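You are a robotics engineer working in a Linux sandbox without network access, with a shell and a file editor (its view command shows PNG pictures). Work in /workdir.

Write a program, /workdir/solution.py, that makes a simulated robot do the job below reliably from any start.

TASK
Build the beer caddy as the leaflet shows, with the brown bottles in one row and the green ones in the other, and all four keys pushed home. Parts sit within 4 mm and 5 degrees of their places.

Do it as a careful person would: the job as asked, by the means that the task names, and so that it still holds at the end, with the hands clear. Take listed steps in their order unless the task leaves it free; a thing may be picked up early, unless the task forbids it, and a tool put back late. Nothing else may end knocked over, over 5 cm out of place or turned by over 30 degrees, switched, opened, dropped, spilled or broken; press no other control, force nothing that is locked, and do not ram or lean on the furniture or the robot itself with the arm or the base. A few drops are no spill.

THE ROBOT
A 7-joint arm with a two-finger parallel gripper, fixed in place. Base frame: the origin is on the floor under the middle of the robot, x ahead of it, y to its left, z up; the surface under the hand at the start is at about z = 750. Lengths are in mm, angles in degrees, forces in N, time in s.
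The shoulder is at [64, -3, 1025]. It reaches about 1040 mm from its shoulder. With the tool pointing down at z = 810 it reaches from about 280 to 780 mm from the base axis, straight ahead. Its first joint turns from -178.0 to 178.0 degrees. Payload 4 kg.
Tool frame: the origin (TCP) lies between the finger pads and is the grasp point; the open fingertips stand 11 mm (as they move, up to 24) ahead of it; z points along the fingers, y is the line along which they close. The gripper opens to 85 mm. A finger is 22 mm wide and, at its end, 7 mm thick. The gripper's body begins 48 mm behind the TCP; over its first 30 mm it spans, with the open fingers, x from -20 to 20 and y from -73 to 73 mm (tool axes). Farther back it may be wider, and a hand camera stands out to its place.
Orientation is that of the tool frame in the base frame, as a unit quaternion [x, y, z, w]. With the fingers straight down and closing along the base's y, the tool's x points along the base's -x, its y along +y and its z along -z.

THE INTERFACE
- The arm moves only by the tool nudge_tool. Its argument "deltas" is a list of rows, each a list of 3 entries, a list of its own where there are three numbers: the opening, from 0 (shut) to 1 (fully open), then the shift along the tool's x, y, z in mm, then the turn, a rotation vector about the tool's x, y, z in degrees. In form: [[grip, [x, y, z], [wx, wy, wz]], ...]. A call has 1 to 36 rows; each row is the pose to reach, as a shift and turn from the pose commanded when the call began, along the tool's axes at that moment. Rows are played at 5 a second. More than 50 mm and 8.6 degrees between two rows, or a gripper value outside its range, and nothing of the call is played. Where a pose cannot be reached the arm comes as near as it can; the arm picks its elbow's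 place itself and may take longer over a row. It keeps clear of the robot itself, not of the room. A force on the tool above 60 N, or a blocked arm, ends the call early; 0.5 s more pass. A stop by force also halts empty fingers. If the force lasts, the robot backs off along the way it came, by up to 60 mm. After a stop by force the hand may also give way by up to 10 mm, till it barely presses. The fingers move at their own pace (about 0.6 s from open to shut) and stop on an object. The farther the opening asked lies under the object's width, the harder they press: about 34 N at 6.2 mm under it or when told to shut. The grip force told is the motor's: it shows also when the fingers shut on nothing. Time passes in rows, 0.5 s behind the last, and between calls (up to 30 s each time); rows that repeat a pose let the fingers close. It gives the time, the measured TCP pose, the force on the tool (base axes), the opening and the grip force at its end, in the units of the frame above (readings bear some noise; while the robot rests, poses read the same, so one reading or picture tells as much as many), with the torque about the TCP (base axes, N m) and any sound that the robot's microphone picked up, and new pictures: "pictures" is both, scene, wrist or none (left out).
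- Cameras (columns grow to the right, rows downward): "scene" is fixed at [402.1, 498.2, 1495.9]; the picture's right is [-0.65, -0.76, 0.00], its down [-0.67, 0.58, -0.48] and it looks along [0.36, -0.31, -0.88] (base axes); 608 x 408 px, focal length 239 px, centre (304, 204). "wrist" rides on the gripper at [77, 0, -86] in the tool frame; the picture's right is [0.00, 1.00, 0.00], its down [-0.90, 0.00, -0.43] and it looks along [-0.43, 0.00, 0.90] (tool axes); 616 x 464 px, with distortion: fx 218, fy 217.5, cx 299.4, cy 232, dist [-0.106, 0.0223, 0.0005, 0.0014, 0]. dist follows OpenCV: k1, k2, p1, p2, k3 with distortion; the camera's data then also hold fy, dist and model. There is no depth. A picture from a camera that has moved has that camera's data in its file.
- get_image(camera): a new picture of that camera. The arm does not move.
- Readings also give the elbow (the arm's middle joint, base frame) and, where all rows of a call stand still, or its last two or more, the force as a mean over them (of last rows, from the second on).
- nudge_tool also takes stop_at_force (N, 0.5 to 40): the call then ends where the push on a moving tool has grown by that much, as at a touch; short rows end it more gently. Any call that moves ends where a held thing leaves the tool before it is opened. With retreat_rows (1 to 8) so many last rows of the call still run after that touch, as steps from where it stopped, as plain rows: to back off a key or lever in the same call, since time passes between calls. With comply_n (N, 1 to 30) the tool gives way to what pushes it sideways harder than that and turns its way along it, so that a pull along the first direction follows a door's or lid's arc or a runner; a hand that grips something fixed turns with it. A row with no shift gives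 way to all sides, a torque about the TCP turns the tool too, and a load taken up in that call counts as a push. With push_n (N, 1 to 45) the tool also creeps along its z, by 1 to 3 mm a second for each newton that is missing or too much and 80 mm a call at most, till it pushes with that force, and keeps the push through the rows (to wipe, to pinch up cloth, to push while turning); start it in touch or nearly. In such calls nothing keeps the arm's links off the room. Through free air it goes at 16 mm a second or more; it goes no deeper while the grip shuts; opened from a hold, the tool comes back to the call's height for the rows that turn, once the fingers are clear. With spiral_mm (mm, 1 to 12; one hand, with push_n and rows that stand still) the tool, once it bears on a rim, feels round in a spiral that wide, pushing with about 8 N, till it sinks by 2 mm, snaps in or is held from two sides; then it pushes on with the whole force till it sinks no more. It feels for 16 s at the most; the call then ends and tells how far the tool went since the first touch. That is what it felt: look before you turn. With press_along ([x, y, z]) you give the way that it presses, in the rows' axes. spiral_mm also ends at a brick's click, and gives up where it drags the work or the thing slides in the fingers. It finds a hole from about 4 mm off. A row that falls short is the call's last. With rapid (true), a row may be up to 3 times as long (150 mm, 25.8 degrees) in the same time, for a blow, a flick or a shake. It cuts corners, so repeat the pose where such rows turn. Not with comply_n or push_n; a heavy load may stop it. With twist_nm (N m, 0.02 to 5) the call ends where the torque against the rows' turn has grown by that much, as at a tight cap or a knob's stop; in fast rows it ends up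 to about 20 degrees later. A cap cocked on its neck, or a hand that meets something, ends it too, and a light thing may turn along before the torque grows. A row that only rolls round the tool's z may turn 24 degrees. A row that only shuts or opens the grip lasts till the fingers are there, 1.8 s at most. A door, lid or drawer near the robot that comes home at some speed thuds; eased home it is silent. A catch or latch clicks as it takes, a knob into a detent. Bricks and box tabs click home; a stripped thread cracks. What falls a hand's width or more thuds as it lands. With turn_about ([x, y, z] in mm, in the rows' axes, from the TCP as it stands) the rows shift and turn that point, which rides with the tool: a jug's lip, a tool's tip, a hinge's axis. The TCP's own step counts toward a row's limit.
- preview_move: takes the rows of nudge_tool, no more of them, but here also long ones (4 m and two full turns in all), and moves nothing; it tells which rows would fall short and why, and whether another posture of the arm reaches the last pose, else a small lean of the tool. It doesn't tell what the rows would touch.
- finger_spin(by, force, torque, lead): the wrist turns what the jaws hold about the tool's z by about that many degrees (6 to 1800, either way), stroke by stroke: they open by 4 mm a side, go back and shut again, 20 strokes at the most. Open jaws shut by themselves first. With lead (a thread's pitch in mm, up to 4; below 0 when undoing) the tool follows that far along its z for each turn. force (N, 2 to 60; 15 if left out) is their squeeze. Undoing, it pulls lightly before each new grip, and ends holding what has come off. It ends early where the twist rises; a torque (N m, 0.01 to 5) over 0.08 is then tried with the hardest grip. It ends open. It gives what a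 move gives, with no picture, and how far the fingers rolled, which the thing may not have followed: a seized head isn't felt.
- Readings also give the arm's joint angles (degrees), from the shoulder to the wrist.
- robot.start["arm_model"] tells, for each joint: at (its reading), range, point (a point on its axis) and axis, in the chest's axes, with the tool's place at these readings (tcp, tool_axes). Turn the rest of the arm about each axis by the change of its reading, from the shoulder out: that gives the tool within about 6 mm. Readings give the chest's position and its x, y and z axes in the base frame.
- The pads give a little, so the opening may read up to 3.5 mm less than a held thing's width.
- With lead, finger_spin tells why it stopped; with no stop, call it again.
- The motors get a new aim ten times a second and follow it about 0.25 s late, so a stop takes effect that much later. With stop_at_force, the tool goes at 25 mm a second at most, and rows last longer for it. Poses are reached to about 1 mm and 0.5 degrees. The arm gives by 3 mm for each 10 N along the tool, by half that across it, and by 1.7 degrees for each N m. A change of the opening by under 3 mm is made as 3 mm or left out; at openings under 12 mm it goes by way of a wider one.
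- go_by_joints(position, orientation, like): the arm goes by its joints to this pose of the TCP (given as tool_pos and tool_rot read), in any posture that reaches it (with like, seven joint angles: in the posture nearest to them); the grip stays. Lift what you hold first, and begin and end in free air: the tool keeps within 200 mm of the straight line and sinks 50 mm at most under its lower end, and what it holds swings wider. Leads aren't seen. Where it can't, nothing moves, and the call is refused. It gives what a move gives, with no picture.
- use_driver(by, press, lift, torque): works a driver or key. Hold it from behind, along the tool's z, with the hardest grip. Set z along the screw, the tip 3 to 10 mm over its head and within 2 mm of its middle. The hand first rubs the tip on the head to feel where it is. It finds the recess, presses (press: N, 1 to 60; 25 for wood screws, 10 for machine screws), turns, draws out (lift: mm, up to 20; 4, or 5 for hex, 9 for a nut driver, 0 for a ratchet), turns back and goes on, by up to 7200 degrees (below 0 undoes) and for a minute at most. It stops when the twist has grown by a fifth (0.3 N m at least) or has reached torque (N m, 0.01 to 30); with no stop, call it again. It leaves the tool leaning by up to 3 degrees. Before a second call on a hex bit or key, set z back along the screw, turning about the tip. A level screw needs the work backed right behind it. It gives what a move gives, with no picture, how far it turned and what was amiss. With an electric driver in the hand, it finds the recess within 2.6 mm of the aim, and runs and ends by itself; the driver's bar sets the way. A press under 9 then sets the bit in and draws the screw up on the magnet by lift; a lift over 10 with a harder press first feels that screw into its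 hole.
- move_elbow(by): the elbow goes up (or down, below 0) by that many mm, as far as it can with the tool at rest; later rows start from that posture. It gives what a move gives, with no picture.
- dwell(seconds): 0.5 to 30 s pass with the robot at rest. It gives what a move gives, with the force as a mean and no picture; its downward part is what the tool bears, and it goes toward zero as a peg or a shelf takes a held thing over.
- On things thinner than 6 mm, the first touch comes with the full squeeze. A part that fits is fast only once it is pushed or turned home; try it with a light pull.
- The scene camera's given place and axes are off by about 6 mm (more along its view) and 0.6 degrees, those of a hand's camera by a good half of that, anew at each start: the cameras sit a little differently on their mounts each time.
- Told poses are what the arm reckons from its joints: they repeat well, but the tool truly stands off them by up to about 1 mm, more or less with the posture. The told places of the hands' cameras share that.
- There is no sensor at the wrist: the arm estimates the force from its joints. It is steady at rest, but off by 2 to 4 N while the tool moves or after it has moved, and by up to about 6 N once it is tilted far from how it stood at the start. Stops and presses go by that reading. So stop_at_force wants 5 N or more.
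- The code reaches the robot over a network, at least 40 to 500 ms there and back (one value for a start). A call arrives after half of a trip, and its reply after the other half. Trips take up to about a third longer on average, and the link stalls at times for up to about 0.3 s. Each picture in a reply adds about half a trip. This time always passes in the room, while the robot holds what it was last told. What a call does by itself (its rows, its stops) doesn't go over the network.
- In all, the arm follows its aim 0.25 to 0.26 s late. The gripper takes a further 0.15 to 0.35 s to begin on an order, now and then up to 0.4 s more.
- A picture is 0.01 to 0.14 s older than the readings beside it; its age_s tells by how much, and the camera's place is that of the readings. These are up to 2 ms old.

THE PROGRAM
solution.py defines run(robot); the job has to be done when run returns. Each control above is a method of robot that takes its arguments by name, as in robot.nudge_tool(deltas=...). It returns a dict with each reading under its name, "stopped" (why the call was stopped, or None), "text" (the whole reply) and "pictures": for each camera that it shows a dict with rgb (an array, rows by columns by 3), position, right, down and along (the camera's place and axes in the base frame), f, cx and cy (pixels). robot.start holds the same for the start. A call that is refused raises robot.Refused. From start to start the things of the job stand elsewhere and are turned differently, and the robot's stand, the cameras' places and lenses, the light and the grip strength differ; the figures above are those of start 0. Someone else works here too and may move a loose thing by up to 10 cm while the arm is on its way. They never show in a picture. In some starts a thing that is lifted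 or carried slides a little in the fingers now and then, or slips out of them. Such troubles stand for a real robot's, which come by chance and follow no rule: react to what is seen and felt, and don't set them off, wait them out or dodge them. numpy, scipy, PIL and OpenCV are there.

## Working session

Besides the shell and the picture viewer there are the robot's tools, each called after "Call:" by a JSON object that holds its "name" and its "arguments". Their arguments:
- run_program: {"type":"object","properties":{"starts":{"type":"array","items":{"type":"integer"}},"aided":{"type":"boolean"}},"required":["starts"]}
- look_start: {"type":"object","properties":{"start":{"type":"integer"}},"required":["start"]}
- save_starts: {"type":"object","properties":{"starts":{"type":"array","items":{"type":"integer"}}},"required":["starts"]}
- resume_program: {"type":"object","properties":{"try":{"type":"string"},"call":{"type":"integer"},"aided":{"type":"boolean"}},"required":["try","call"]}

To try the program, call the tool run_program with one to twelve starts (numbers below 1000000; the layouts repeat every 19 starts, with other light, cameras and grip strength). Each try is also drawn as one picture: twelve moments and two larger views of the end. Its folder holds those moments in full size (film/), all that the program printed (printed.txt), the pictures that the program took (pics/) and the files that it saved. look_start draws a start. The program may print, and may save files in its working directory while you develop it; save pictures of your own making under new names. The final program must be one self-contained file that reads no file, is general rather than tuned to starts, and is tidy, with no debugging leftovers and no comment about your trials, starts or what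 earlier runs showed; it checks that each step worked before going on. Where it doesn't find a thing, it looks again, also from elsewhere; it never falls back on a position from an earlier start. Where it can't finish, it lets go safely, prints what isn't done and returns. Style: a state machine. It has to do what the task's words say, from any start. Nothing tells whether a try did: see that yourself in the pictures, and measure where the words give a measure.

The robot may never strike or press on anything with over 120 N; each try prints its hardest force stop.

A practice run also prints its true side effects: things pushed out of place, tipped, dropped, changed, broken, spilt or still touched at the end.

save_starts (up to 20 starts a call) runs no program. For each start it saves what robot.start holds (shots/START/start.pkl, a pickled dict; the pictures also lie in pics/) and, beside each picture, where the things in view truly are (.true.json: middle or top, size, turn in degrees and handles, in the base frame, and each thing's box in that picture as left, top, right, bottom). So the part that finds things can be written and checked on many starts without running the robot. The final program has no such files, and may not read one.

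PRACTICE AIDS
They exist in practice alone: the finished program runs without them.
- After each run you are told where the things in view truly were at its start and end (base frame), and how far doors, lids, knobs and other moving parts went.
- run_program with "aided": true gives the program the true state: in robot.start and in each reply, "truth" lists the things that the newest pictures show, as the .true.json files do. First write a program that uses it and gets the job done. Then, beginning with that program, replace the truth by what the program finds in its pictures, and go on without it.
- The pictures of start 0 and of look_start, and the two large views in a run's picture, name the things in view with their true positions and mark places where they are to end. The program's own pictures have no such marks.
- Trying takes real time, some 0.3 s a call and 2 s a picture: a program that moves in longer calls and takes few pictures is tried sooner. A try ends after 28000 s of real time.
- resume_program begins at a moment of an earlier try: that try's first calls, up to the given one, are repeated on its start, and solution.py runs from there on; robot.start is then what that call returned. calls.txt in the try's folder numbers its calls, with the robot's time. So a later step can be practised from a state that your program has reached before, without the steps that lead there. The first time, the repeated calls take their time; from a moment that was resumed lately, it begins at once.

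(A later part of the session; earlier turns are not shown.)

```bash
cd /workdir && cat src/g_plan.py
```

```text
# ---------------------------------------------------------------- planning

STANDOFF = 50.0
LIFT = 45.0
FAR = 30.0
EYE = (77.0, 0.0, -86.0)


class Space:
    """The table and a list of bodies, to keep things clear of."""

    def __init__(self, bodies):
        self.bodies = [(shape, inv(T)) for shape, T in bodies]
        corners = [carry(T, shape.corners) for shape, T in bodies]
        self.low = np.array([c.min(0) for c in corners]).reshape(-1, 3)
        self.high = np.array([c.max(0) for c in corners]).reshape(-1, 3)

    def clearance(self, points, enough=FAR, table=True):
        """The least distance of the points from anything, up to `enough`."""
        low, high = points.min(0), points.max(0)
        least = min(enough, low[2] - TABLE) if table else enough
        for index in np.flatnonzero(np.all((self.low < high + least) & (self.high > low - least), 1)):
            shape, back = self.bodies[index]
            local = carry(back, points)
            near = np.all((local > shape.low - least) & (local < shape.high + least), 1)
            if near.any():
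                least = min(least, shape.distance(local[near]).min())
            if least < 0:
                break
        return least

    def hand_clearance(self, poses, opening, enough=FAR, least=0.0):
        """The hand's and the forearm's clearance along some poses; the search ends once it is under `least`."""
        for T in poses:
            enough = self.clearance(carry(T, hand_points(opening)), enough)
            if enough >= least and T[2, 3] - HAND_LENGTH * T[2, 2] < TABLE + 380:
                forearm = np.linspace(T[:3, 3] - HAND_LENGTH * T[:3, 2], posture(T)[2], 8)[:6]
                enough = self.clearance(forearm, enough + 75) - 75
            if enough < least:
                break
        return enough


class Step:
    """A part's way to where it is let go: in the caddy's frame if that is a seat, else in the base frame.

    The robot takes a look at way[-3], and the last leg is straight. `entries` are the distances from the way's end
    at which the part has to slip into something. A joined way begins where the part is.
    """

    def __init__(self, kind, title, way, entries=(), seat=None, grasps=None, joined=False):
        self.grasps, self.joined = grasps or kind.grasps, joined
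        self.kind, self.title, self.way, self.entries, self.seat = kind, title, way, entries, seat
        self.along = (way[-1] - way[-2])[:3, 3] / norm((way[-1] - way[-2])[:3, 3])

    def placed(self, caddy, sway=0.0):
        return self.way if self.seat is None else [caddy @ swayed(self.seat, sway) @ inv(self.seat) @ T for T in self.way]


def rest_step(kind, pose):
    return Step(kind, "set down the " + kind.name, [raised(pose, dz) for dz in (45, 18, 6, 0)])


def return_step(kind, pose):
    """Takes a part back to where it came from, which may be a slot."""
    return Step(kind, "put back the " + kind.name, [raised(pose, dz) for dz in (60, 34, 28, 0)], [22, 14])


def leaflet_jobs():
    """The jobs in the leaflet's order. Each is a list of alternative steps, of which one has to be done."""
    def seated(kind, title, way, entries, *more):
        return Step(kind, title, way, entries, way[-1], *more)

    def end(spin):
        way = [turn(z=spin) @ flat(x, 0, z, 90) for x, z in ((158, 62), (150, 12), (147, 0), (102, 0))]
        return [seated(end_kind, "end", way, [40])]

    def key(title, spin, z):
        seat = turn(z=spin) @ shift(115.4, 0, z - 22)
        return [seated(key_kind, title, [seat @ shift(x, 0, z) for x, z in ((22, 55), (3, 30), (0, 25), (0, 0))], [22])]

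    def side(sign):
        way = [shift(0, sign * y, z) for y, z in ((90, 150), (67.5, 124), (67.5, 119), (67.5, 35))]
        return [seated(side_kind, "side", way, [80, 40])]

    def short(x):
        """It leans away from the end and is let go a little early, which keeps the knuckles off the end."""
        leaning = shift(x, 0, 78) @ turn(y=-2.4 * np.sign(x)) @ shift(z=-78)
        way = [flat(0.3 * x, 0, z, 90) for z in (215, 135)] + [leaning @ flat(0, 0, z, 90) for z in (124, 119, 36)]
        return [Step(short_kind, "short divider", way, [79, 20], flat(x, 0, 26, 90))]

    def bottle(kind, x, y):
        way = [shift(0.5 * x, 1.3 * y, z) for z in (240, 135)] + [shift(x, y, z) for z in (124, 119, 26)]
        return [seated(kind, kind.name, way, [89, 60])]

    def handle(title, stations, entry, *more):
        """It goes half way in, till it lies balanced in the first end, and is then taken anew between the ends."""
        return [seated(handle_kind, title, [turn(z=spin) @ shift(x, 0, 238.1) for x in stations], [entry], *more)
                for spin in (0, 180)]

    long_way = [flat(0, 0, 285, 20), flat(0, 0, 50, 20), shift(z=36), shift(z=30), shift(z=21)]
    return ([end(0), end(180), key("floor key", 0, 26), key("floor key", 180, 26), side(1), side(-1),
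             [seated(long_kind, "long divider", long_way, [5])], short(32.2), short(-32.2)]
            + [bottle(kind, x, y) for kind, y in zip(BOTTLES, (33, -33)) for x in (65.6, -65.6, 0)]
            + [handle("handle into one end", (280, 254, 248, 102), 142, BEHIND_MIDDLE),
               handle("handle into the other end", (102, 50, 44, 0), 40, NEAR_TIP, True),
               key("handle key", 0, 254), key("handle key", 180, 254)])


def strain(poses, room, clearance, wanted):
    """What speaks against working at these tool poses."""
    lean = np.degrees(np.arccos(-poses[0][2, 2]))
    return (lean / 40) ** 2 + 3 * ramp(room, 35, 0) ** 2 + 4 * ramp(clearance, wanted, 1) ** 2


def nearest_first(pose, grasp, spins, roll):
    """The symmetries under which the arm reaches a part, those with the most upright and relaxed hand first. With
    each come a bound on its cost, and the cost of rolling the last joint there from `roll`, if that is given."""
    offers = []
    for spin in spins:
        T = pose @ spin @ grasp.hold
        room = reach_room([T]) if T[2, 2] < 0.05 else -1
        if room > 2:
            rolling = 0.0 if roll is None else ((posture(T)[1] - roll) / 110) ** 2
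            offers.append((strain([T], room, FAR, 9) + rolling, rolling, spin))
    return sorted(offers, key=lambda offer: offer[0])


def best_hold(kind, way, grasp, space, spins, tight=None, roll=None):
    """The best (cost, symmetry) for holding a part by a grasp along a way, and for the open hand at the way's end."""
    best = np.inf, None
    tight = tight or (1.5 if kind in (key_kind, short_kind) else 2.5)
    if grasp in BY_THE_NECK and tilt_of(way[-1]) > 30:
        return best
    for bound, rolling, spin in nearest_first(way[-1], grasp, spins, roll):
        if bound >= best[0]:
            break
        held = [T @ spin @ grasp.hold for T in reversed(way)]
        away = [held[0] @ shift(z=-back) for back in np.linspace(0, STANDOFF, 5)]
        clearance = space.hand_clearance(away[:1], grasp.opening, 9, tight)
        room = reach_room(away[:0:-1] + held) if clearance >= tight else -1
        if room > 2:
            clearance = space.hand_clearance(away[1:], grasp.opening, clearance, tight)
            clearance = space.hand_clearance(held, grasp.width, clearance, tight)
            cost = strain(held, room, clearance, 3 * tight) + rolling
            if clearance >= tight and cost < best[0]:
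                best = cost, spin
    return best


def lift_way(pose):
    """A loose part's way up from where it is, last pose first."""
    return [raised(pose, dz) for dz in (LIFT, 30, 15, 0)]


class Holds:
    """The grasps that work along a way, found as they are asked for. allowed(grasp, symmetry) rules some out."""

    def __init__(self, kind, way, space, allowed):
        self.kind, self.way, self.space, self.allowed, self.known = kind, way, space, allowed, {}

    def best(self, grasp, roll=None):
        spins = [spin for spin in self.kind.symmetries if self.allowed(grasp, spin)]
        return best_hold(self.kind, self.way, grasp, self.space, spins, roll=roll)

    def __call__(self, grasp):
        if grasp not in self.known:
            self.known[grasp] = self.best(grasp)
        return self.known[grasp]


def shared_grasp(places, bound=np.inf):
    """The cheapest (cost, grasp) that works at all of some places, given as Holds."""
    best = bound, None
    for grasp in sorted(places[0].kind.grasps, key=lambda g: g.cost):
        cost = grasp.cost
        if cost >= best[0]:
            break
        for holds in sorted(places, key=lambda holds: grasp not in holds.known):
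            cost += holds(grasp)[0] if cost < best[0] else 0
        if cost < best[0]:
            best = cost, grasp
    return best


def step_holds(step, caddy, space):
    """A key goes in by a firm grasp, with the camera on the outer side, where it sees the hole."""
    def allowed(grasp, spin):
        if step.seat is not None and step.kind is key_kind:
            return not grasp.rough and carry(spin @ grasp.hold, EYE)[0] > 30
        return grasp in step.grasps and (spin is step.kind.symmetries[0] or not step.joined)

    return Holds(step.kind, chain(step.placed(caddy), 16), space, allowed)


def on_bare_table(world, points):
    return world.table.distance(points).max() < -9


WORK_ZONE = Shape([box((-178, 178), (-92, 92), (0, 270)), box((-295, 295), (-72, 72), (80, 270))])

TURNING_ROOM = Shape([np.vstack([circle(150, 0), circle(150, 30)])])


def within(zone, pose, things, margin=0.0):
    """The things that reach into a shape, or come that near to it."""
    space = Space([(zone, pose)])
    return [t for t in things if space.clearance(carry(t.pose, t.shape.surface), margin + 1, False) < margin]


def choose_site(world, jobs):
    """A place for the caddy at which the awkward steps can be done, with few things in the way."""
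    movable = [t for t in world.loose() if t.kind in BOTTLES + (key_kind,)]
    bodies = world.bodies([world.floor] + movable)
    space, offers = Space(bodies), []
    plan = box(np.linspace(-165, 165, 34), np.linspace(-92, 92, 19), [12])
    middle = (carry(world.rack, (0, 66, 0))[1] + carry(world.tray, (0, -80, 0))[1]) / 2
    for x, y, yaw in box(range(370, 621, 25), middle + np.arange(-60, 61, 15), range(0, 180, 10)):
        site = flat(x, y, TABLE, yaw)
        across = abs(wrap(yaw - bearing((x, y)) - 90, 180))
        clearance = space.clearance(carry(site, plan), 30, False) if across < 65 else 0
        if clearance > 5 and on_bare_table(world, carry(site, plan)):
            offers.append((2 * ramp(clearance, 30, 5) ** 2 + (across / 40) ** 2 + ((x - 490) / 120) ** 2
                           + 2 * len(within(WORK_ZONE, site, movable)), site))
    best, tried = (np.inf, None), 0
    for cost, site in sorted(offers, key=lambda offer: offer[0]):
        for index in (2, 3, 0, 1, 15, 17, 18):
            if cost < best[0]:
                built = [(FLOOR, site)] + [(job[0].kind.shape, site @ job[0].seat) for job in jobs[:index] if job is not jobs[15]]
                there = Space((bodies if index < 15 else world.fixtures()) + built)
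                cost += min(shared_grasp([step_holds(step, site, there)])[0] for step in jobs[index])
        best = min(best, (cost, site), key=lambda offer: offer[0])
        tried += best[1] is not None
        if tried > 20:
            break
    return best[1]


def floor_slides(world):
    """Steps that take the floor to the site just over the table, as it may tip in the fingers. Returns those with
    the fewest small things in their way, and the things in the way of the first."""
    floor, offers = world.floor, []
    small = [t for t in world.loose() if t.kind in BOTTLES + (key_kind,)]
    space = Space(world.bodies([floor] + small))
    for site in (world.site @ spin for spin in floor_kind.symmetries):
        for x, y, share in [(0, 0, 0.5)] + [*box((0, -35, 35), (0, -20, 20), (0, 1))]:
            middle = shift(x, y) @ blend(floor.pose, site, [share])[0]
            turns = [shift(*(middle - T)[:3, 3]) @ T for T in (floor.pose, site)] * bool(share != 0.5)
            way = [raised(T, 5) for T in chain([floor.pose, *turns, site], 15)]
            swept = carry_all(np.array(way), FLOOR.surface[::3])
            gaps = [space.clearance(points, 9, False) for points in swept]
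            if min(gaps) >= min(gaps[0], gaps[-1], 6) - 1 and on_bare_table(world, np.array(way)[:, :3, 3]):
                touched = [t for t in small if Space([(t.shape, t.pose)]).clearance(swept.reshape(-1, 3), 9, False) < 8]
                step = Step(floor_kind, "slide the floor", [floor.pose] + way + [raised(site, 4.9), site], joined=True)
                offers.append((len(touched), len(way) - min(gaps), step, touched))
    offers.sort(key=lambda offer: offer[:2])
    return [step for count, _, step, _ in offers[:4] if count == offers[0][0]], offers[0][3] if offers else []


class Transfer:
    """One move of a part. At both ends the tool's pose is the part's pose, times a symmetry, times the grasp.

    `home` is where the part came from, `origin` its seat there if it had one, and `exit` the first shift that frees it.
    """

    def __init__(self, thing, step, grasp, source, target):
        self.thing, self.step, self.grasp = thing, step, grasp
        self.put = target(grasp)[1]
        roll = posture(target.way[-1] @ self.put @ grasp.hold)[1]
        self.take = inv(thing.pose) @ source.way[-1] @ source.best(grasp, roll)[1]
        self.home, self.origin, self.exit = None, thing.seat, LIFT * UP * (not step.joined)
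        self.attempts = self.retakes = 0


def free_spots(world, thing, count=14):
    """Roomy places on the bare table, outside the work zone."""
    space = Space(world.bodies([thing]) + [(WORK_ZONE, world.site)] + [(TURNING_ROOM, world.site)] * world.astray())
    radius = 25 + thing.shape.radius / 2
    offers, ring = [], np.vstack([circle(r, z) for r in (0, radius) for z in (5, thing.shape.high[2] / 2)])
    for spot in box(range(280, 781, 25), range(-650, 651, 25), [TABLE]):
        if 330 < norm(spot[:2]) < 770 and on_bare_table(world, spot + ring):
            clearance = space.clearance(spot + ring, 100, False)
            if clearance > 0:
                offers.append((abs(norm(spot[:2]) - 540) / 150 + norm(spot - thing.middle) / 600 - clearance / 40, spot))
    spots = []
    for _, spot in sorted(offers, key=lambda offer: offer[0]):
        if len(spots) < count and all(norm(spot - other) > 65 for other in spots):
            spots.append(spot)
    return spots


def rest_steps(thing, spot):
    """Steps that stand or lay a part down at a spot."""
    kind, steps = thing.kind, []
    rests = [(np.eye(4), 1 if kind in BOTTLES else 180)]
    if tilt_of(thing.pose) > 45 or kind is key_kind:
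        rests += [(turn(y=90), 360)] * (kind in BOTTLES or kind is key_kind)
        rests += [(turn(x=90), 360)] * (kind not in BOTTLES and bool(abs(thing.pose[2, 1]) > 0.5))
    for rest, period in rests:
        corners = carry(rest, kind.shape.corners)
        centred = shift(*-carry(rest, kind.shape.centre)[:2], -corners[:, 2].min()) @ rest
        steps += [rest_step(kind, flat(*spot, bearing(spot) + yaw) @ centred) for yaw in range(0, period, 45)]
    return steps


def squared(thing):
    """The nearest pose in which a leaning part would rest on a face."""
    axis = np.abs(thing.pose[2, :3]).argmax()
    up = thing.pose[:3, axis] * np.sign(thing.pose[2, axis])
    about = np.cross(up, UP)
    pivot = shift(*thing.middle)
    return pivot @ turn(*about / max(norm(about), 1e-9) * np.degrees(np.arccos(min(up[2], 1)))) @ inv(pivot) @ thing.pose


def plan_transfer(world, things, steps, shunned=(), roughly=False):
    """The best move of one of the things along one of the steps; else a move to a stopover on the way there.

    `shunned` lists (thing, grasp) that are not to be tried again. As a last resort, a leaning part is taken roughly,
    as if it rested on a face.
    """
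    def first_move(source, goals, stopovers, depth, bound):
        best = bound, None
        for tried, group in enumerate(stopovers if depth else [goals]):
            for step, target in group:
                cost, grasp = shared_grasp([source, target], best[0])
                if grasp and depth:
                    cost += first_move(target, goals, [group], depth - 1, best[0] - cost)[0]
                if cost < best[0] - 1e-6:
                    best = cost, (step, grasp, source, target)
            if best[1] and tried > 3:
                break
        return best

    def options(thing):
        space, pose = Space(world.bodies([thing])), squared(thing) if roughly else thing.pose

        def targets(ways):
            return [(step, step_holds(step, world.floor.pose, space)) for step in ways
                    if step.seat is not None or space.clearance(carry(step.way[-1], thing.shape.surface), 9, False) > 3]

        def allowed(grasp, spin):
            return (thing, grasp) not in shunned and grasp.rough >= roughly and (
                spin is thing.kind.symmetries[0] or not steps[0].joined)

        source = Holds(thing.kind, lift_way(pose), space, allowed)
        return source, targets(steps), functools.cache(lambda: [targets(rest_steps(thing, spot))
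                                                                for spot in free_spots(world, thing)])

    known, best = {thing: options(thing) for thing in things}, (np.inf, None)
    for depth in range(1 if steps[0].joined else 3):
        for thing, (source, goals, stopovers) in known.items():
            cost, move = first_move(source, goals, stopovers() if depth else [], depth, best[0])
            if move:
                best = cost, Transfer(thing, *move)
        if best[1]:
            return best[1]
    return None if roughly else plan_transfer(world, things, steps, shunned, True)


def viewpoint(world, arm, thing, earlier, distances, pitches=(0, 25)):
    """A tool pose that shows a thing well, from another side than the earlier views."""
    space, others = Space(world.bodies()), world.bodies([thing])
    points = carry(thing.pose, thing.shape.surface[::len(thing.shape.surface) // 25])
    offers = []
    for heading, distance, pitch in itertools.product(range(0, 360, 30), distances, pitches):
        T = hand_pose(thing.middle, heading, pitch) @ shift(*-carry(arm.camera.place, distance * np.array([0, -0.2, 0.98])))
        if reach_room([T]) > 8 and space.hand_clearance([T], FULL_OPENING, FAR, FAR) >= FAR:
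            eye = carry(T, arm.camera.place[:3, 3])
            hidden = np.any([shape.hides(carry(inv(P), eye), carry(inv(P), points)) for shape, P in others], 0).mean()
            sight = (eye - thing.middle) / distance
            apart = min([1.0] + [norm(sight - (v.eye - thing.middle) / norm(v.eye - thing.middle)) for v in earlier])
            offers.append((6 * hidden + distance / 100 + abs(posture(T)[1] - arm.roll) / 120 - 4 * apart, T))
    return min(offers, key=lambda offer: offer[0])[1] if offers else None


def via_poses(ends, count, steady):
    """Poses for a roadmap: above and behind its ends, and scattered over the way between them. Steady ones hardly
    lean otherwise than the ends do, so that a load hangs still."""
    chance = np.random.default_rng(int(100 * np.abs(ends[0]).sum()) + count)
    for T in ends:
        yield from (raised(T, dz) for dz in (30, 65, 105, 145, 185, 230, 280))
        yield from (T @ shift(z=-back) for back in (30, 70))
    for _ in range(count):
        T, other = ends[::chance.choice((1, -1))]
        point = T[:3, 3] + chance.choice((0, 0, 1)) * chance.uniform() * (other[:3, 3] - T[:3, 3])
        wild = chance.uniform()
        point[:2] *= 1 + chance.uniform() * (470 / norm(point[:2]) - 1)
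        point += wild * chance.normal(0, 40, 3) + chance.uniform(20, 330) * UP
        heading = wild ** 2 * chance.normal(0, 90)
        toward = turn(z=heading) @ other if steady else hand_pose(point, bearing(T[:3, 1]) - 90 + heading)
        outward = np.cross(point, UP) / norm(point[:2]) * wild * chance.uniform(0, 14 if steady else 35)
        via = turn(*outward) @ blend(T, toward, [np.clip(chance.uniform(-steady, 2), 0, 1)])[0]
        via[:3, 3] = point
        yield via


def roadmap_route(start, roll, goal, clearance, lowest, margin, count, steady):
    """Searches a roadmap of about `count` poses for rows that keep a margin, or what there is of it near the ends.
    High ways are preferred."""
    def wanted(T):
        return min([margin] + [gap - 1.5 + 0.15 * norm(T[:2, 3] - end[:2, 3]) for end, gap in gaps])

    def clear(T):
        return clearance(T, wanted(T), wanted(T)) >= wanted(T)

    @functools.cache
    def stretch(i, j):
        for winding in (0, 1, -1):
            if reach_room([nodes[i]] + leg(nodes[i], nodes[j], 40, winding), rolls[i]) >= 0:
                poses = leg(nodes[i], nodes[j], 0.7 * margin, winding, margin / 5)
                if not all(map(clear, poses[2::4] + poses[0::4] + poses[1::2])):
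                    return None
                pace = 16 + 24 * ramp(min(map(wanted, poses)), 5, 20)
                return leg(nodes[i], nodes[j], pace, winding, 2 + pace / 7) + [nodes[j]]
        return None

    gaps = [(T, clearance(T, FAR, -np.inf)) for T in (start, goal)]
    nodes = [start, goal] + [T for T in via_poses((start, goal), count, steady) if reach_room([T]) > 4 and clear(T)]
    rolls = [roll] + [posture(T)[1] for T in nodes[1:]]
    places = np.array([np.r_[T[:2, 3], 1.5 * angle, T[2, 3], 150 * T[:3, 2]] for T, angle in zip(nodes, rolls)])
    heights = np.array([lowest(T) for T in nodes])
    risk = 6 * ramp(np.minimum(heights[:, None], heights), TABLE + 295, TABLE + 50)
    lengths = 40 + norm(places[:, None] - places) + risk * np.maximum(norm(places[:, None, :3] - places[:, :3]) - 60, 0)
    for _ in range(4 * count):
        before, path = csgraph.dijkstra(lengths, indices=0, return_predecessors=True)[1], [1]
        while path[0] > 0:
            path.insert(0, int(before[path[0]]))
        if path[0] < 0:
            break
        blocked = next((pair for pair in zip(path, path[1:]) if stretch(*pair) is None), None)
        if blocked is None:
            return [T for pair in zip(path, path[1:]) for T in stretch(*pair)]
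        lengths[blocked] = 0
    return None


def route(start, roll, goal, space, opening, load=None):
    """Rows from one tool pose to another that keep the hand, and the points of its load, clear of everything.
    They come in two stages: a brisk one, and the last one down among the things."""
    def clearance(T, enough, least):
        enough = space.hand_clearance([T], opening, enough, least)
        return enough if load is None or enough < least else space.clearance(carry(T, load), enough)

    def lowest(T):
        return carry(T, hand_points(opening) if load is None else load)[:, 2].min()

    bulky = load is not None and np.ptp(load, axis=0).max() > 100
    efforts = [(40, 50, True), (22, 60, True), (14, 120, True)] if bulky else [(22, 60, False)]
    for effort in efforts + [(14, 120, False), (7, 200, False)]:
        rows = roadmap_route(start, roll, goal, clearance, lowest, *effort)
        if rows:
            heights = np.array([lowest(T) for T in [start] + rows])
            last_high = np.flatnonzero(heights > min(TABLE + (290 if bulky else 215), heights.max() - 10))[-1]
            return rows[:last_high], rows[last_high:]
    return None
```

```bash
cd /workdir && cat src/h_job.py
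```

```text
# ---------------------------------------------------------------- the job

SURVEY = [hand_pose(point, heading) for point, heading in (
    ((430, -280, 1130), -125), ((450, 0, 1130), -90), ((430, 330, 1130), -50), ((430, 470, 1110), -75),
    ((540, 330, 1080), 205), ((600, 60, 1080), 180), ((470, 180, 1130), 105), ((470, -150, 1130), 75))]
LOOKOUT = 1130.0
HEADROOM = Shape([box((230, 1100), (-750, 750), (TABLE, TABLE + 280))])
CLOSE_BY = (200, 250, 310, 380)
PATIENCE = 12
END_PLAY = 4.0
GUIDING_OPENING = 8.0


class Trouble(Exception):
    """Something did not go as planned."""


class Job:
    """The state machine. Each state is a method that returns the next state, or None at the end."""

    def __init__(self, robot):
        self.arm, self.world, self.jobs = Arm(robot), World(), leaflet_jobs()
        self.done = 0
        self.transfer = self.last = self.steps = self.held = self.sighting = None
        self.way_out, self.shunned, self.troubles, self.moves = [], [], 0, 0

    def run(self, state):
        while state:
            try:
                state = state()
            except (Trouble, self.arm.robot.Refused) as trouble:
                print("Trouble:", trouble)
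                self.troubles += 1
                state = self.recover if self.troubles < PATIENCE + 3 else None
        if self.done < len(self.jobs):
            print("Not done:", ", ".join(job[0].title for job in self.jobs[self.done:]))

    # ------------------------------------------------------------ moving and looking

    def stages(self, goal, space=None):
        """A free way to a pose: rows, each lot with its options."""
        arm, load, carried = self.arm, None, []
        if self.held is not None:
            carried = [self.transfer.thing]
            load = carry(self.held, carried[0].shape.surface)
        self.way_out = []
        found = route(arm.aim, arm.roll, goal, space or Space(self.world.bodies(carried)), int(round(arm.width)), load)
        if found is None:
            raise Trouble("there is no free way")
        return [(rows, options) for rows, options in zip(found, ({}, {"stop_at_force": 20})) if rows]

    def drive(self, rows, options):
        for lot in np.array_split(rows, len(rows) // 20 + 1):
            if not self.arm.play([*lot, lot[-1]], free=True, **options):
                raise Trouble("the arm was stopped on its way")
            self.arm.lift_elbow()

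    def travel(self, goal, space=None):
        for stage in self.stages(goal, space):
            self.drive(*stage)

    def guarded(self, *goals, step=8.0, force=12.0):
        if not self.arm.move(*goals, step=step, stop_at_force=force, free=True):
            raise Trouble("the hand touched something")

    def look_at(self, thing, count, distances, earlier=()):
        views = list(earlier)
        for _ in range(count):
            goal = viewpoint(self.world, self.arm, thing, views, distances)
            if goal is not None:
                self.travel(goal)
                views.append(self.arm.view())
        return views

    def way(self):
        """The tool's poses that take the held part along its step."""
        transfer, world = self.transfer, self.world
        return [T @ transfer.put @ inv(self.held) for T in transfer.step.placed(world.floor.pose, world.sway)]

    def short_of(self, goal, along):
        return (goal[:3, 3] - self.arm.pose[:3, 3]) @ along

    def touch(self, goal, along, force=7.0):
        """Goes to a pose and a little beyond, till something bears the tool. Returns how far beyond that was."""
        push = self.arm.give(force * along)
        for count in (1, 2, 3):
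            aim = shift(*count * push) @ goal
            if not self.arm.move(aim, step=3, stop_at_force=force + 9) or self.short_of(aim, along) > 0.45 * push @ along:
                break
        return -self.short_of(goal, along)

    def holding(self):
        return self.held is not None and self.arm.width > 2

    def follow_slide(self, view):
        """Allows for a slide of the part in the fingers, and tells whether there was one."""
        transfer = self.transfer
        if len(self.sighting.points) < 15:
            return False
        fit = fit_slide(view, self.sighting, transfer.thing.kind, self.held, transfer.grasp.width)
        if fit.share < 0.35 and transfer.step.seat is not None:
            raise Trouble("the " + transfer.thing.kind.name + " has moved in the fingers")
        if fit.change is not None:
            self.held = fit.change @ self.held
            self.sighting.move(fit.change)
        return fit.change is not None

    def check_hold(self):
        """A part that has slid so far that the hand can't take it to its seat has to be put back."""
        world, transfer = self.world, self.transfer
        grasp = copy.copy(transfer.grasp)
        grasp.hold = inv(self.held)
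        if transfer.step.seat is not None and norm(unscrew(self.held @ transfer.grasp.hold)) > 3:
            way = chain(transfer.step.placed(world.floor.pose, world.sway)[-3:], 16)
            if best_hold(transfer.thing.kind, way, grasp, Space(world.bodies([transfer.thing])), [transfer.put], 0.1)[1] is None:
                transfer.attempts = max(transfer.attempts, 1)
                raise Trouble("the " + transfer.thing.kind.name + " has slid too far in the fingers")

    def measure_hold(self, view, leeway=1.0, pushes=()):
        """Measures just where the part sits in the fingers, and where the caddy is."""
        world = self.world
        fit = fit_hold(view, world, self.transfer.thing, self.held, leeway, pushes)
        if self.transfer.step.seat is not None:
            if fit.support < 0.35:
                raise Trouble("the caddy is not where it was")
            world.set_caddy(fit.caddy, fit.sway)
        return fit.held

    # ------------------------------------------------------------ states: finding things

    def rise(self):
        """Brings the arm into its usual posture, high over the table."""
        arm = self.arm
        if self.world.floor is None or arm.twisted():
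            arm.move(raised(arm.aim, max(0.0, LOOKOUT - arm.aim[2, 3])), stop_at_force=15, free=True)
        if arm.twisted():
            arm.untwist(LOOKOUT)
        return self.survey

    def survey(self):
        world, views = self.world, []
        for goal in sorted((SURVEY, SURVEY[::-1]), key=lambda poses: abs(posture(poses[0])[1] - self.arm.roll))[0]:
            self.travel(goal, Space([(HEADROOM, np.eye(4))]) if world.floor is None else None)
            views.append(self.arm.view())
        if world.floor is None:
            balance(views)
            floor = spot_floor(Chart(views))
            floor = None if floor is None else calibrate(views, floor, (9, 6, 4, 3, 2, 2))
            if floor is None:
                raise Trouble("the caddy's floor is not to be seen")
            chart = Chart(views)
            world.rack, world.tray = find_rack(chart), find_tray(chart)
            if world.rack is None or world.tray is None:
                raise Trouble("the rack or the tray is not to be seen")
            world.leaflet, world.table = find_leaflet(chart), find_table(chart)
            world.floor = Thing(floor_kind, floor)
            world.floor.seat = np.eye(4)
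            world.things = [world.floor, Thing(handle_kind, world.tray @ HANDLE_REST)]
            world.things += [Thing(kind, world.rack @ T) for kind, T in RACK_SLOTS]
        chart = Chart(views)
        if not locate_caddy(chart, world):
            raise Trouble("the caddy is not to be seen")
        thing = self.transfer and self.transfer.thing
        if thing in world.loose() and thing.kind not in BOTTLES + (key_kind,):
            pose = find_panel(chart, world, thing)
            if pose is None:
                raise Trouble("the " + thing.kind.name + " is not to be seen")
            thing.pose = pose
        take_stock(chart, world)
        last = self.last
        if last and last.thing.kind is long_kind and last.retakes < 4 and abs(fit_seat(views, world, last.thing, -UP).values[3]) > 5:
            self.transfer, self.last, self.done = last, None, self.done - 1
            return self.verify
        return functools.partial(self.calibrate, views) if world.site is None else self.plan

    def calibrate(self, views):
        world = self.world
        views = self.look_at(world.floor, 4, (230, 280, 330)) + views
        floor = calibrate(views, world.floor.pose, (3, 2, 2), world.bodies([world.floor]))
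        if floor is None:
            raise Trouble("the caddy's floor is not where it was")
        world.set_caddy(floor)
        world.site = choose_site(world, self.jobs)
        if world.site is None:
            raise Trouble("there is no room to build in")
        return self.plan

    # ------------------------------------------------------------ states: moving one part

    def plan(self):
        world, floor = self.world, self.world.floor
        self.moves += 1
        if self.done == len(self.jobs) or self.moves > 2 * PATIENCE:
            return self.finish
        small = [t for t in world.loose() if t.kind in BOTTLES + (key_kind,)]
        slides, in_the_way = floor_slides(world) if world.astray() else ([], [])
        in_the_way += within(WORK_ZONE, world.site, small) if self.done < 4 else []
        if in_the_way:
            things = in_the_way[:1]
            self.steps = [step for spot in free_spots(world, things[0]) for step in rest_steps(things[0], spot)
                          if things[0].kind is key_kind or tilt_of(step.way[-1]) < 45]
        elif slides:
            things, self.steps = [floor], slides
        else:
            self.steps = self.jobs[self.done]
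            things = world.loose(self.steps[0].kind)
            if self.steps[0].kind is handle_kind and not things:
                things = world.built(handle_kind)
                self.steps = [step for step in self.steps if step.way[0][0, 3] * things[0].seat[0, 3] > 0]
        self.transfer = plan_transfer(world, things, self.steps, self.shunned)
        if self.transfer is None:
            self.shunned = []
            raise Trouble("no way to take a " + self.steps[0].kind.name)
        return self.inspect

    def inspect(self):
        """Keys and lying things get a closer look from two sides."""
        world, thing = self.world, self.transfer.thing
        if thing.kind is key_kind or tilt_of(thing.pose) > 45:
            views, before = self.look_at(thing, 2, CLOSE_BY), thing.pose
            if thing.kind is key_kind:
                score, thing.pose = fit_key(views, world, carry(before, KEY_HEAD))
                if score < 0.75:
                    score, thing.pose = fit_key(self.look_at(thing, 2, CLOSE_BY, views), world, carry(before, KEY_HEAD))
                found = score > 0.3
            else:
                fit = refit(views, world, thing)
                found, thing.pose = fit.found, fit.pose
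            if not found:
                raise Trouble("the " + thing.kind.name + " is not where it was")
            thing.pose = min((thing.pose @ spin for spin in thing.kind.symmetries), key=lambda T: norm(unscrew(inv(before) @ T)[3:]))
            if norm(carry(thing.pose, thing.shape.corners) - carry(before, thing.shape.corners)).max() > 1.5:
                self.transfer = plan_transfer(world, [thing], self.steps, self.shunned)
                if self.transfer is None:
                    return self.plan
        return self.pick

    def pick(self):
        arm, transfer = self.arm, self.transfer
        thing, grasp = transfer.thing, transfer.grasp
        self.shunned.append((thing, grasp))
        self.travel(thing.pose @ transfer.take @ grasp.hold @ shift(z=-STANDOFF))
        if not transfer.retakes:
            fit = refit([arm.view()], self.world, thing)
            if not fit.found:
                self.shunned.pop()
                raise Trouble("the " + thing.kind.name + " is not where it was")
            thing.pose, transfer.home = fit.pose, fit.pose @ transfer.take
        goal = thing.pose @ transfer.take @ grasp.hold
        self.way_out = [goal, goal @ shift(z=-STANDOFF)]
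        arm.move(self.way_out[-1], opening=grasp.opening, free=True)
        self.guarded(goal @ shift(z=-12), goal, force=10)
        arm.grip(0)
        if abs(arm.width + 1 - grasp.width) > (7 if grasp.rough else 3.5):
            raise Trouble("the fingers missed the " + thing.kind.name)
        self.shunned.pop()
        if thing.kind is handle_kind:
            thing.seat, self.world.sway = None, 0.0
        error = unscrew(inv(arm.pose) @ goal)
        self.held = screw(error * (1, 0, 1, 0, 1, 0)) @ inv(grasp.hold)
        self.sighting = Sighting(arm.view(), thing.shape, self.held, self.world.bodies([thing]))
        self.way_out = [arm.aim, shift(*transfer.exit) @ arm.aim]
        self.guarded(self.way_out[-1], force=25)
        return self.approach if transfer.step.joined else self.carry

    def carry(self):
        """Looks after each stage of the way whether the part has slid, and if so plans the rest anew."""
        if self.transfer.attempts:
            self.follow_slide(self.arm.view())
        stages = self.stages(self.way()[0])
        for _ in range(5):
            self.drive(*stages.pop(0))
            if not (stages and self.transfer.thing.kind is key_kind) and self.follow_slide(self.arm.view()):
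                stages = self.stages(self.way()[0])
            if not stages:
                break
        return self.approach

    def approach(self):
        self.way_out = self.way()[::-1]
        self.guarded(*self.way()[:-2], force=15)
        return self.align

    def align(self):
        for _ in range(4):
            view = self.arm.view()
            self.follow_slide(view)
            self.held = self.measure_hold(view)
            goal = self.way()[-3]
            if norm(unscrew(inv(self.arm.pose) @ goal) * (1, 1, 1, 2, 2, 2)) < 3:
                break
            self.guarded(goal, step=4)
        self.check_hold()
        return self.insert

    def insert(self):
        arm, world, step = self.arm, self.world, self.transfer.step
        built_in = step.seat is not None
        self.way_out = self.way()[::-1]
        gate, end = self.way()[-2:]
        along = (end - gate)[:3, 3] / norm((end - gate)[:3, 3])
        if step.kind is end_kind and built_in:
            self.guarded(raised(gate, 11), step=4)
            self.held = inv(gate) @ raised(gate @ self.held, self.touch(gate, -UP))
            gate, end = self.way()[-2:]
        arm.move(gate, step=4, stop_at_force=14, free=step.kind is not end_kind)
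        for entry in step.entries:
            self.enter(along, entry)
        end = self.way()[-1]
        if step.kind is end_kind and built_in:
            self.push_end(along)
        elif step.kind is handle_kind and built_in:
            self.guarded(shift(*END_PLAY * along) @ end, end, step=4, force=9)
        elif step.kind is short_kind and built_in:
            self.guarded(end, step=3)
        else:
            self.set_down(end, along)
        if built_in and step.kind is key_kind and world.built(handle_kind) and self.done == len(self.jobs) - 2:
            self.centre_handle()
        return self.release

    def enter(self, along, entry):
        """Takes the part past a rim. While it catches, the robot looks again and feels round in wider circles.
        The handle is pushed lightly and far, as the ends lean and the whole caddy slides."""
        arm, step = self.arm, self.transfer.step
        force, depth = (7, 12) if step.kind is handle_kind and step.seat is not None else (14, 6)
        u = np.cross(along, (0.6, 0.8, 0.0) if abs(along[2]) > 0.5 else UP)
        u, v = u / norm(u), np.cross(along, u / norm(u))
        depths = np.arange(entry + 2.0, max(entry - depth - 0.1, 0.9), -1.0)
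        for radius in (0.0, 1.2, 2.2, 3.2):
            end = self.way()[-1]
            if not arm.move(shift(*-(entry + 3) * along) @ end, step=5, stop_at_force=force):
                raise Trouble("the part is stuck")
            rows = [shift(*-depth * along + radius * (i < 9) * (np.cos(1.4 * i) * u + np.sin(1.4 * i) * v)) @ end
                    for i, depth in enumerate(depths)]
            inside = shift(*-depths[-1] * along) @ end
            if arm.play(rows + [inside], stop_at_force=force) and self.short_of(inside, along) < 1.8:
                return
            if not self.holding():
                break
            arm.move(shift(*-(entry + 5) * along) @ end, step=4, free=True)
            self.held = self.measure_hold(arm.view(), 0.5, (4, -4, 8, -8))
        raise Trouble("the part does not go in")

    def set_down(self, end, along):
        """Lowers the part till it is borne. A key that stops short is pushed harder."""
        arm, step = self.arm, self.transfer.step
        if arm.move(shift(*-5 * along) @ end, step=4, stop_at_force=12):
            self.touch(end, along)
        for force in (18, 30) if step.kind is key_kind and step.seat is not None else ():
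            if self.short_of(end, along) > 2:
                self.touch(end, along, force)
        short = self.short_of(end, along)
        if short > (9 if step.seat is not None else 16):
            raise Trouble("the part is stuck")
        self.held = inv(end) @ shift(*short * along) @ end @ self.held
        arm.move(self.way()[-1])

    def push_end(self, along):
        """Slides an end home in short pushes, and looks each time how far the floor has given way. Where it binds,
        the fingers let it settle on the table."""
        arm, floor = self.arm, self.world.floor
        start, gap = floor.middle, self.short_of(self.way()[-1], along)
        for _ in range(12):
            arm.move(shift(*min(2.5, 8 - gap) * along) @ self.way()[-1], step=4, stop_at_force=16)
            self.measure_hold(arm.view(), 0.5, (4, -4, 8, -8))
            before, gap = gap, self.short_of(self.way()[-1], along)
            if gap < 0.6:
                return
            if norm(floor.middle - start) > 15:
                break
            if gap > before - min(4, before / 2):
                arm.grip(self.transfer.grasp.width + 6)
                arm.grip(0)
        raise Trouble("the end does not go home")

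    def centre_handle(self):
        """Pushes the handle by its first key, till that bears on the end and the other hole is free."""
        world = self.world
        if abs(world.sway) > 0.8:
            inward = -np.sign(self.transfer.step.seat[0, 3]) * world.floor.pose[:3, 0]
            world.set_caddy(world.floor.pose, 0.0)
            self.arm.move(shift(*END_PLAY * inward) @ self.way()[-1], step=2, stop_at_force=8)
            self.arm.move(self.way()[-1], step=2)

    def release(self):
        """The long divider is wobbly in its groove, so the fingers guide it as they leave."""
        arm, transfer = self.arm, self.transfer
        thing, step = transfer.thing, transfer.step
        if not self.holding():
            raise Trouble("the " + thing.kind.name + " has slipped out")
        arm.grip(max(transfer.grasp.opening, 16))
        if step.kind is long_kind and step.seat is not None:
            arm.grip(GUIDING_OPENING)
        if step.seat is None:
            rest, pose = step.way[-1] @ transfer.put, arm.pose @ self.held
            thing.pose = shift(*(pose - rest)[:2, 3]) @ rest
        else:
            thing.seat = step.seat
            self.world.set_caddy(self.world.floor.pose)
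        self.held, self.way_out = None, []
        arm.move(arm.aim @ shift(z=-STANDOFF), step=8, stop_at_force=15, free=True)
        if step.seat is not None:
            return self.verify
        return self.survey if transfer.attempts else self.plan

    def verify(self):
        """Looks whether the part is in its seat, in doubt from more sides. One that is askew is put in again."""
        world, transfer = self.world, self.transfer
        thing, step = transfer.thing, transfer.step
        views = [self.arm.view()]
        fit = fit_seat(views, world, thing, step.along)
        if fit.error > 0.55 or fit.share < 0.55 or fit.count < 20:
            views = self.look_at(thing, 2, (260, 330, 400), views)
            fit = fit_seat(views, world, thing, step.along)
        if fit.share < 0.25:
            thing.seat = None
            raise Trouble("the " + thing.kind.name + " is not in its place")
        world.set_caddy(fit.caddy, world.sway + fit.values[0] if thing.kind is handle_kind else fit.sway)
        if thing.kind is long_kind and abs(fit.values[3]) > 5 and transfer.retakes < 4:
            thing.pose = fit.pose
            transfer.retakes += 1
            return self.straighten
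        if fit.error > 0.9 and transfer.retakes < 2:
            gate, end = step.placed(world.floor.pose, world.sway)[-2:]
            thing.seat, thing.pose = None, fit.pose
            transfer.take, transfer.exit = transfer.put, (gate - end)[:3, 3]
            transfer.retakes += 1
            return self.pick
        if thing.kind is handle_kind:
            self.jobs[-2:] = sorted(self.jobs[-2:], key=lambda job: -job[0].seat[0, 3] * world.sway)
        self.done += 1
        self.troubles, self.moves, self.shunned, self.last = 0, 0, [], transfer
        return self.plan

    def straighten(self):
        """Stands up the long divider, which has tipped over in its groove. The hand leans away from the side."""
        arm, transfer, caddy = self.arm, self.transfer, self.world.floor.pose
        side = np.sign(carry(inv(caddy), transfer.thing.middle)[1])
        upright = caddy @ transfer.step.seat @ transfer.put @ transfer.grasp.hold
        beside = caddy @ shift(0, 20 * side, 68) @ turn(x=10 * side) @ shift(z=-62) @ inv(caddy) @ upright
        self.travel(beside @ shift(z=-30))
        self.way_out = [upright, beside, beside @ shift(z=-30)]
        arm.grip(34)
        self.guarded(beside, upright, step=5)
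        arm.grip(0)
        self.held = inv(transfer.grasp.hold)
        return self.release

    # ------------------------------------------------------------ states: troubles, and the end

    def recover(self):
        """Backs out. A part that is still held is tried once more, then put back; else the robot takes stock anew."""
        arm, transfer = self.arm, self.transfer
        way_out, self.way_out = chain(self.way_out or [arm.aim, raised(arm.aim, 15)], 5), []
        dropped_in = False
        if not self.holding():
            if self.held is not None and transfer.step.seat is not None:
                dropped_in = norm((arm.pose - self.way()[-1])[:2, 3]) < 15
                way_out = chain([arm.aim, arm.aim @ shift(z=-STANDOFF)], 5) if dropped_in else way_out
            self.held = None
            if arm.opening == 0:
                arm.grip(max(transfer.grasp.opening, 16))
        nearest = np.argmin([norm((T - arm.pose)[:3, 3]) for T in way_out])
        arm.move(*way_out[nearest:], step=6, stop_at_force=30, free=True)
        if dropped_in:
            transfer.thing.seat = transfer.step.seat
            self.world.set_caddy(self.world.floor.pose)
            return self.verify
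        if not self.holding():
            self.held = None
            return self.rise if self.troubles < PATIENCE else self.finish
        if transfer.step.joined:
            transfer.thing.seat = transfer.origin
            return self.let_go
        transfer.attempts += 1
        if transfer.attempts > 4 or self.troubles > PATIENCE:
            return self.let_go
        if transfer.attempts == 2:
            self.shunned += [(transfer.thing, transfer.grasp)] * (self.troubles > 3)
            transfer.step, transfer.put = return_step(transfer.thing.kind, transfer.home), np.eye(4)
        return self.carry

    def let_go(self):
        """Lowers a part that can't be put anywhere till something bears it, and opens."""
        arm = self.arm
        if not self.transfer.step.joined:
            arm.move(raised(arm.aim, TABLE - arm.aim[2, 3]), step=5, stop_at_force=8)
        arm.grip(max(self.transfer.grasp.opening, 16))
        self.transfer.thing.pose, self.held = arm.pose @ self.held, None
        arm.move(arm.aim @ shift(z=-STANDOFF), step=8, stop_at_force=15, free=True)
        return self.rise if self.troubles < PATIENCE else self.finish

    def finish(self):
        self.troubles = PATIENCE + 2
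        self.travel(SURVEY[1])
        return None


def run(robot):
    job = Job(robot)
    job.run(job.rise)
```

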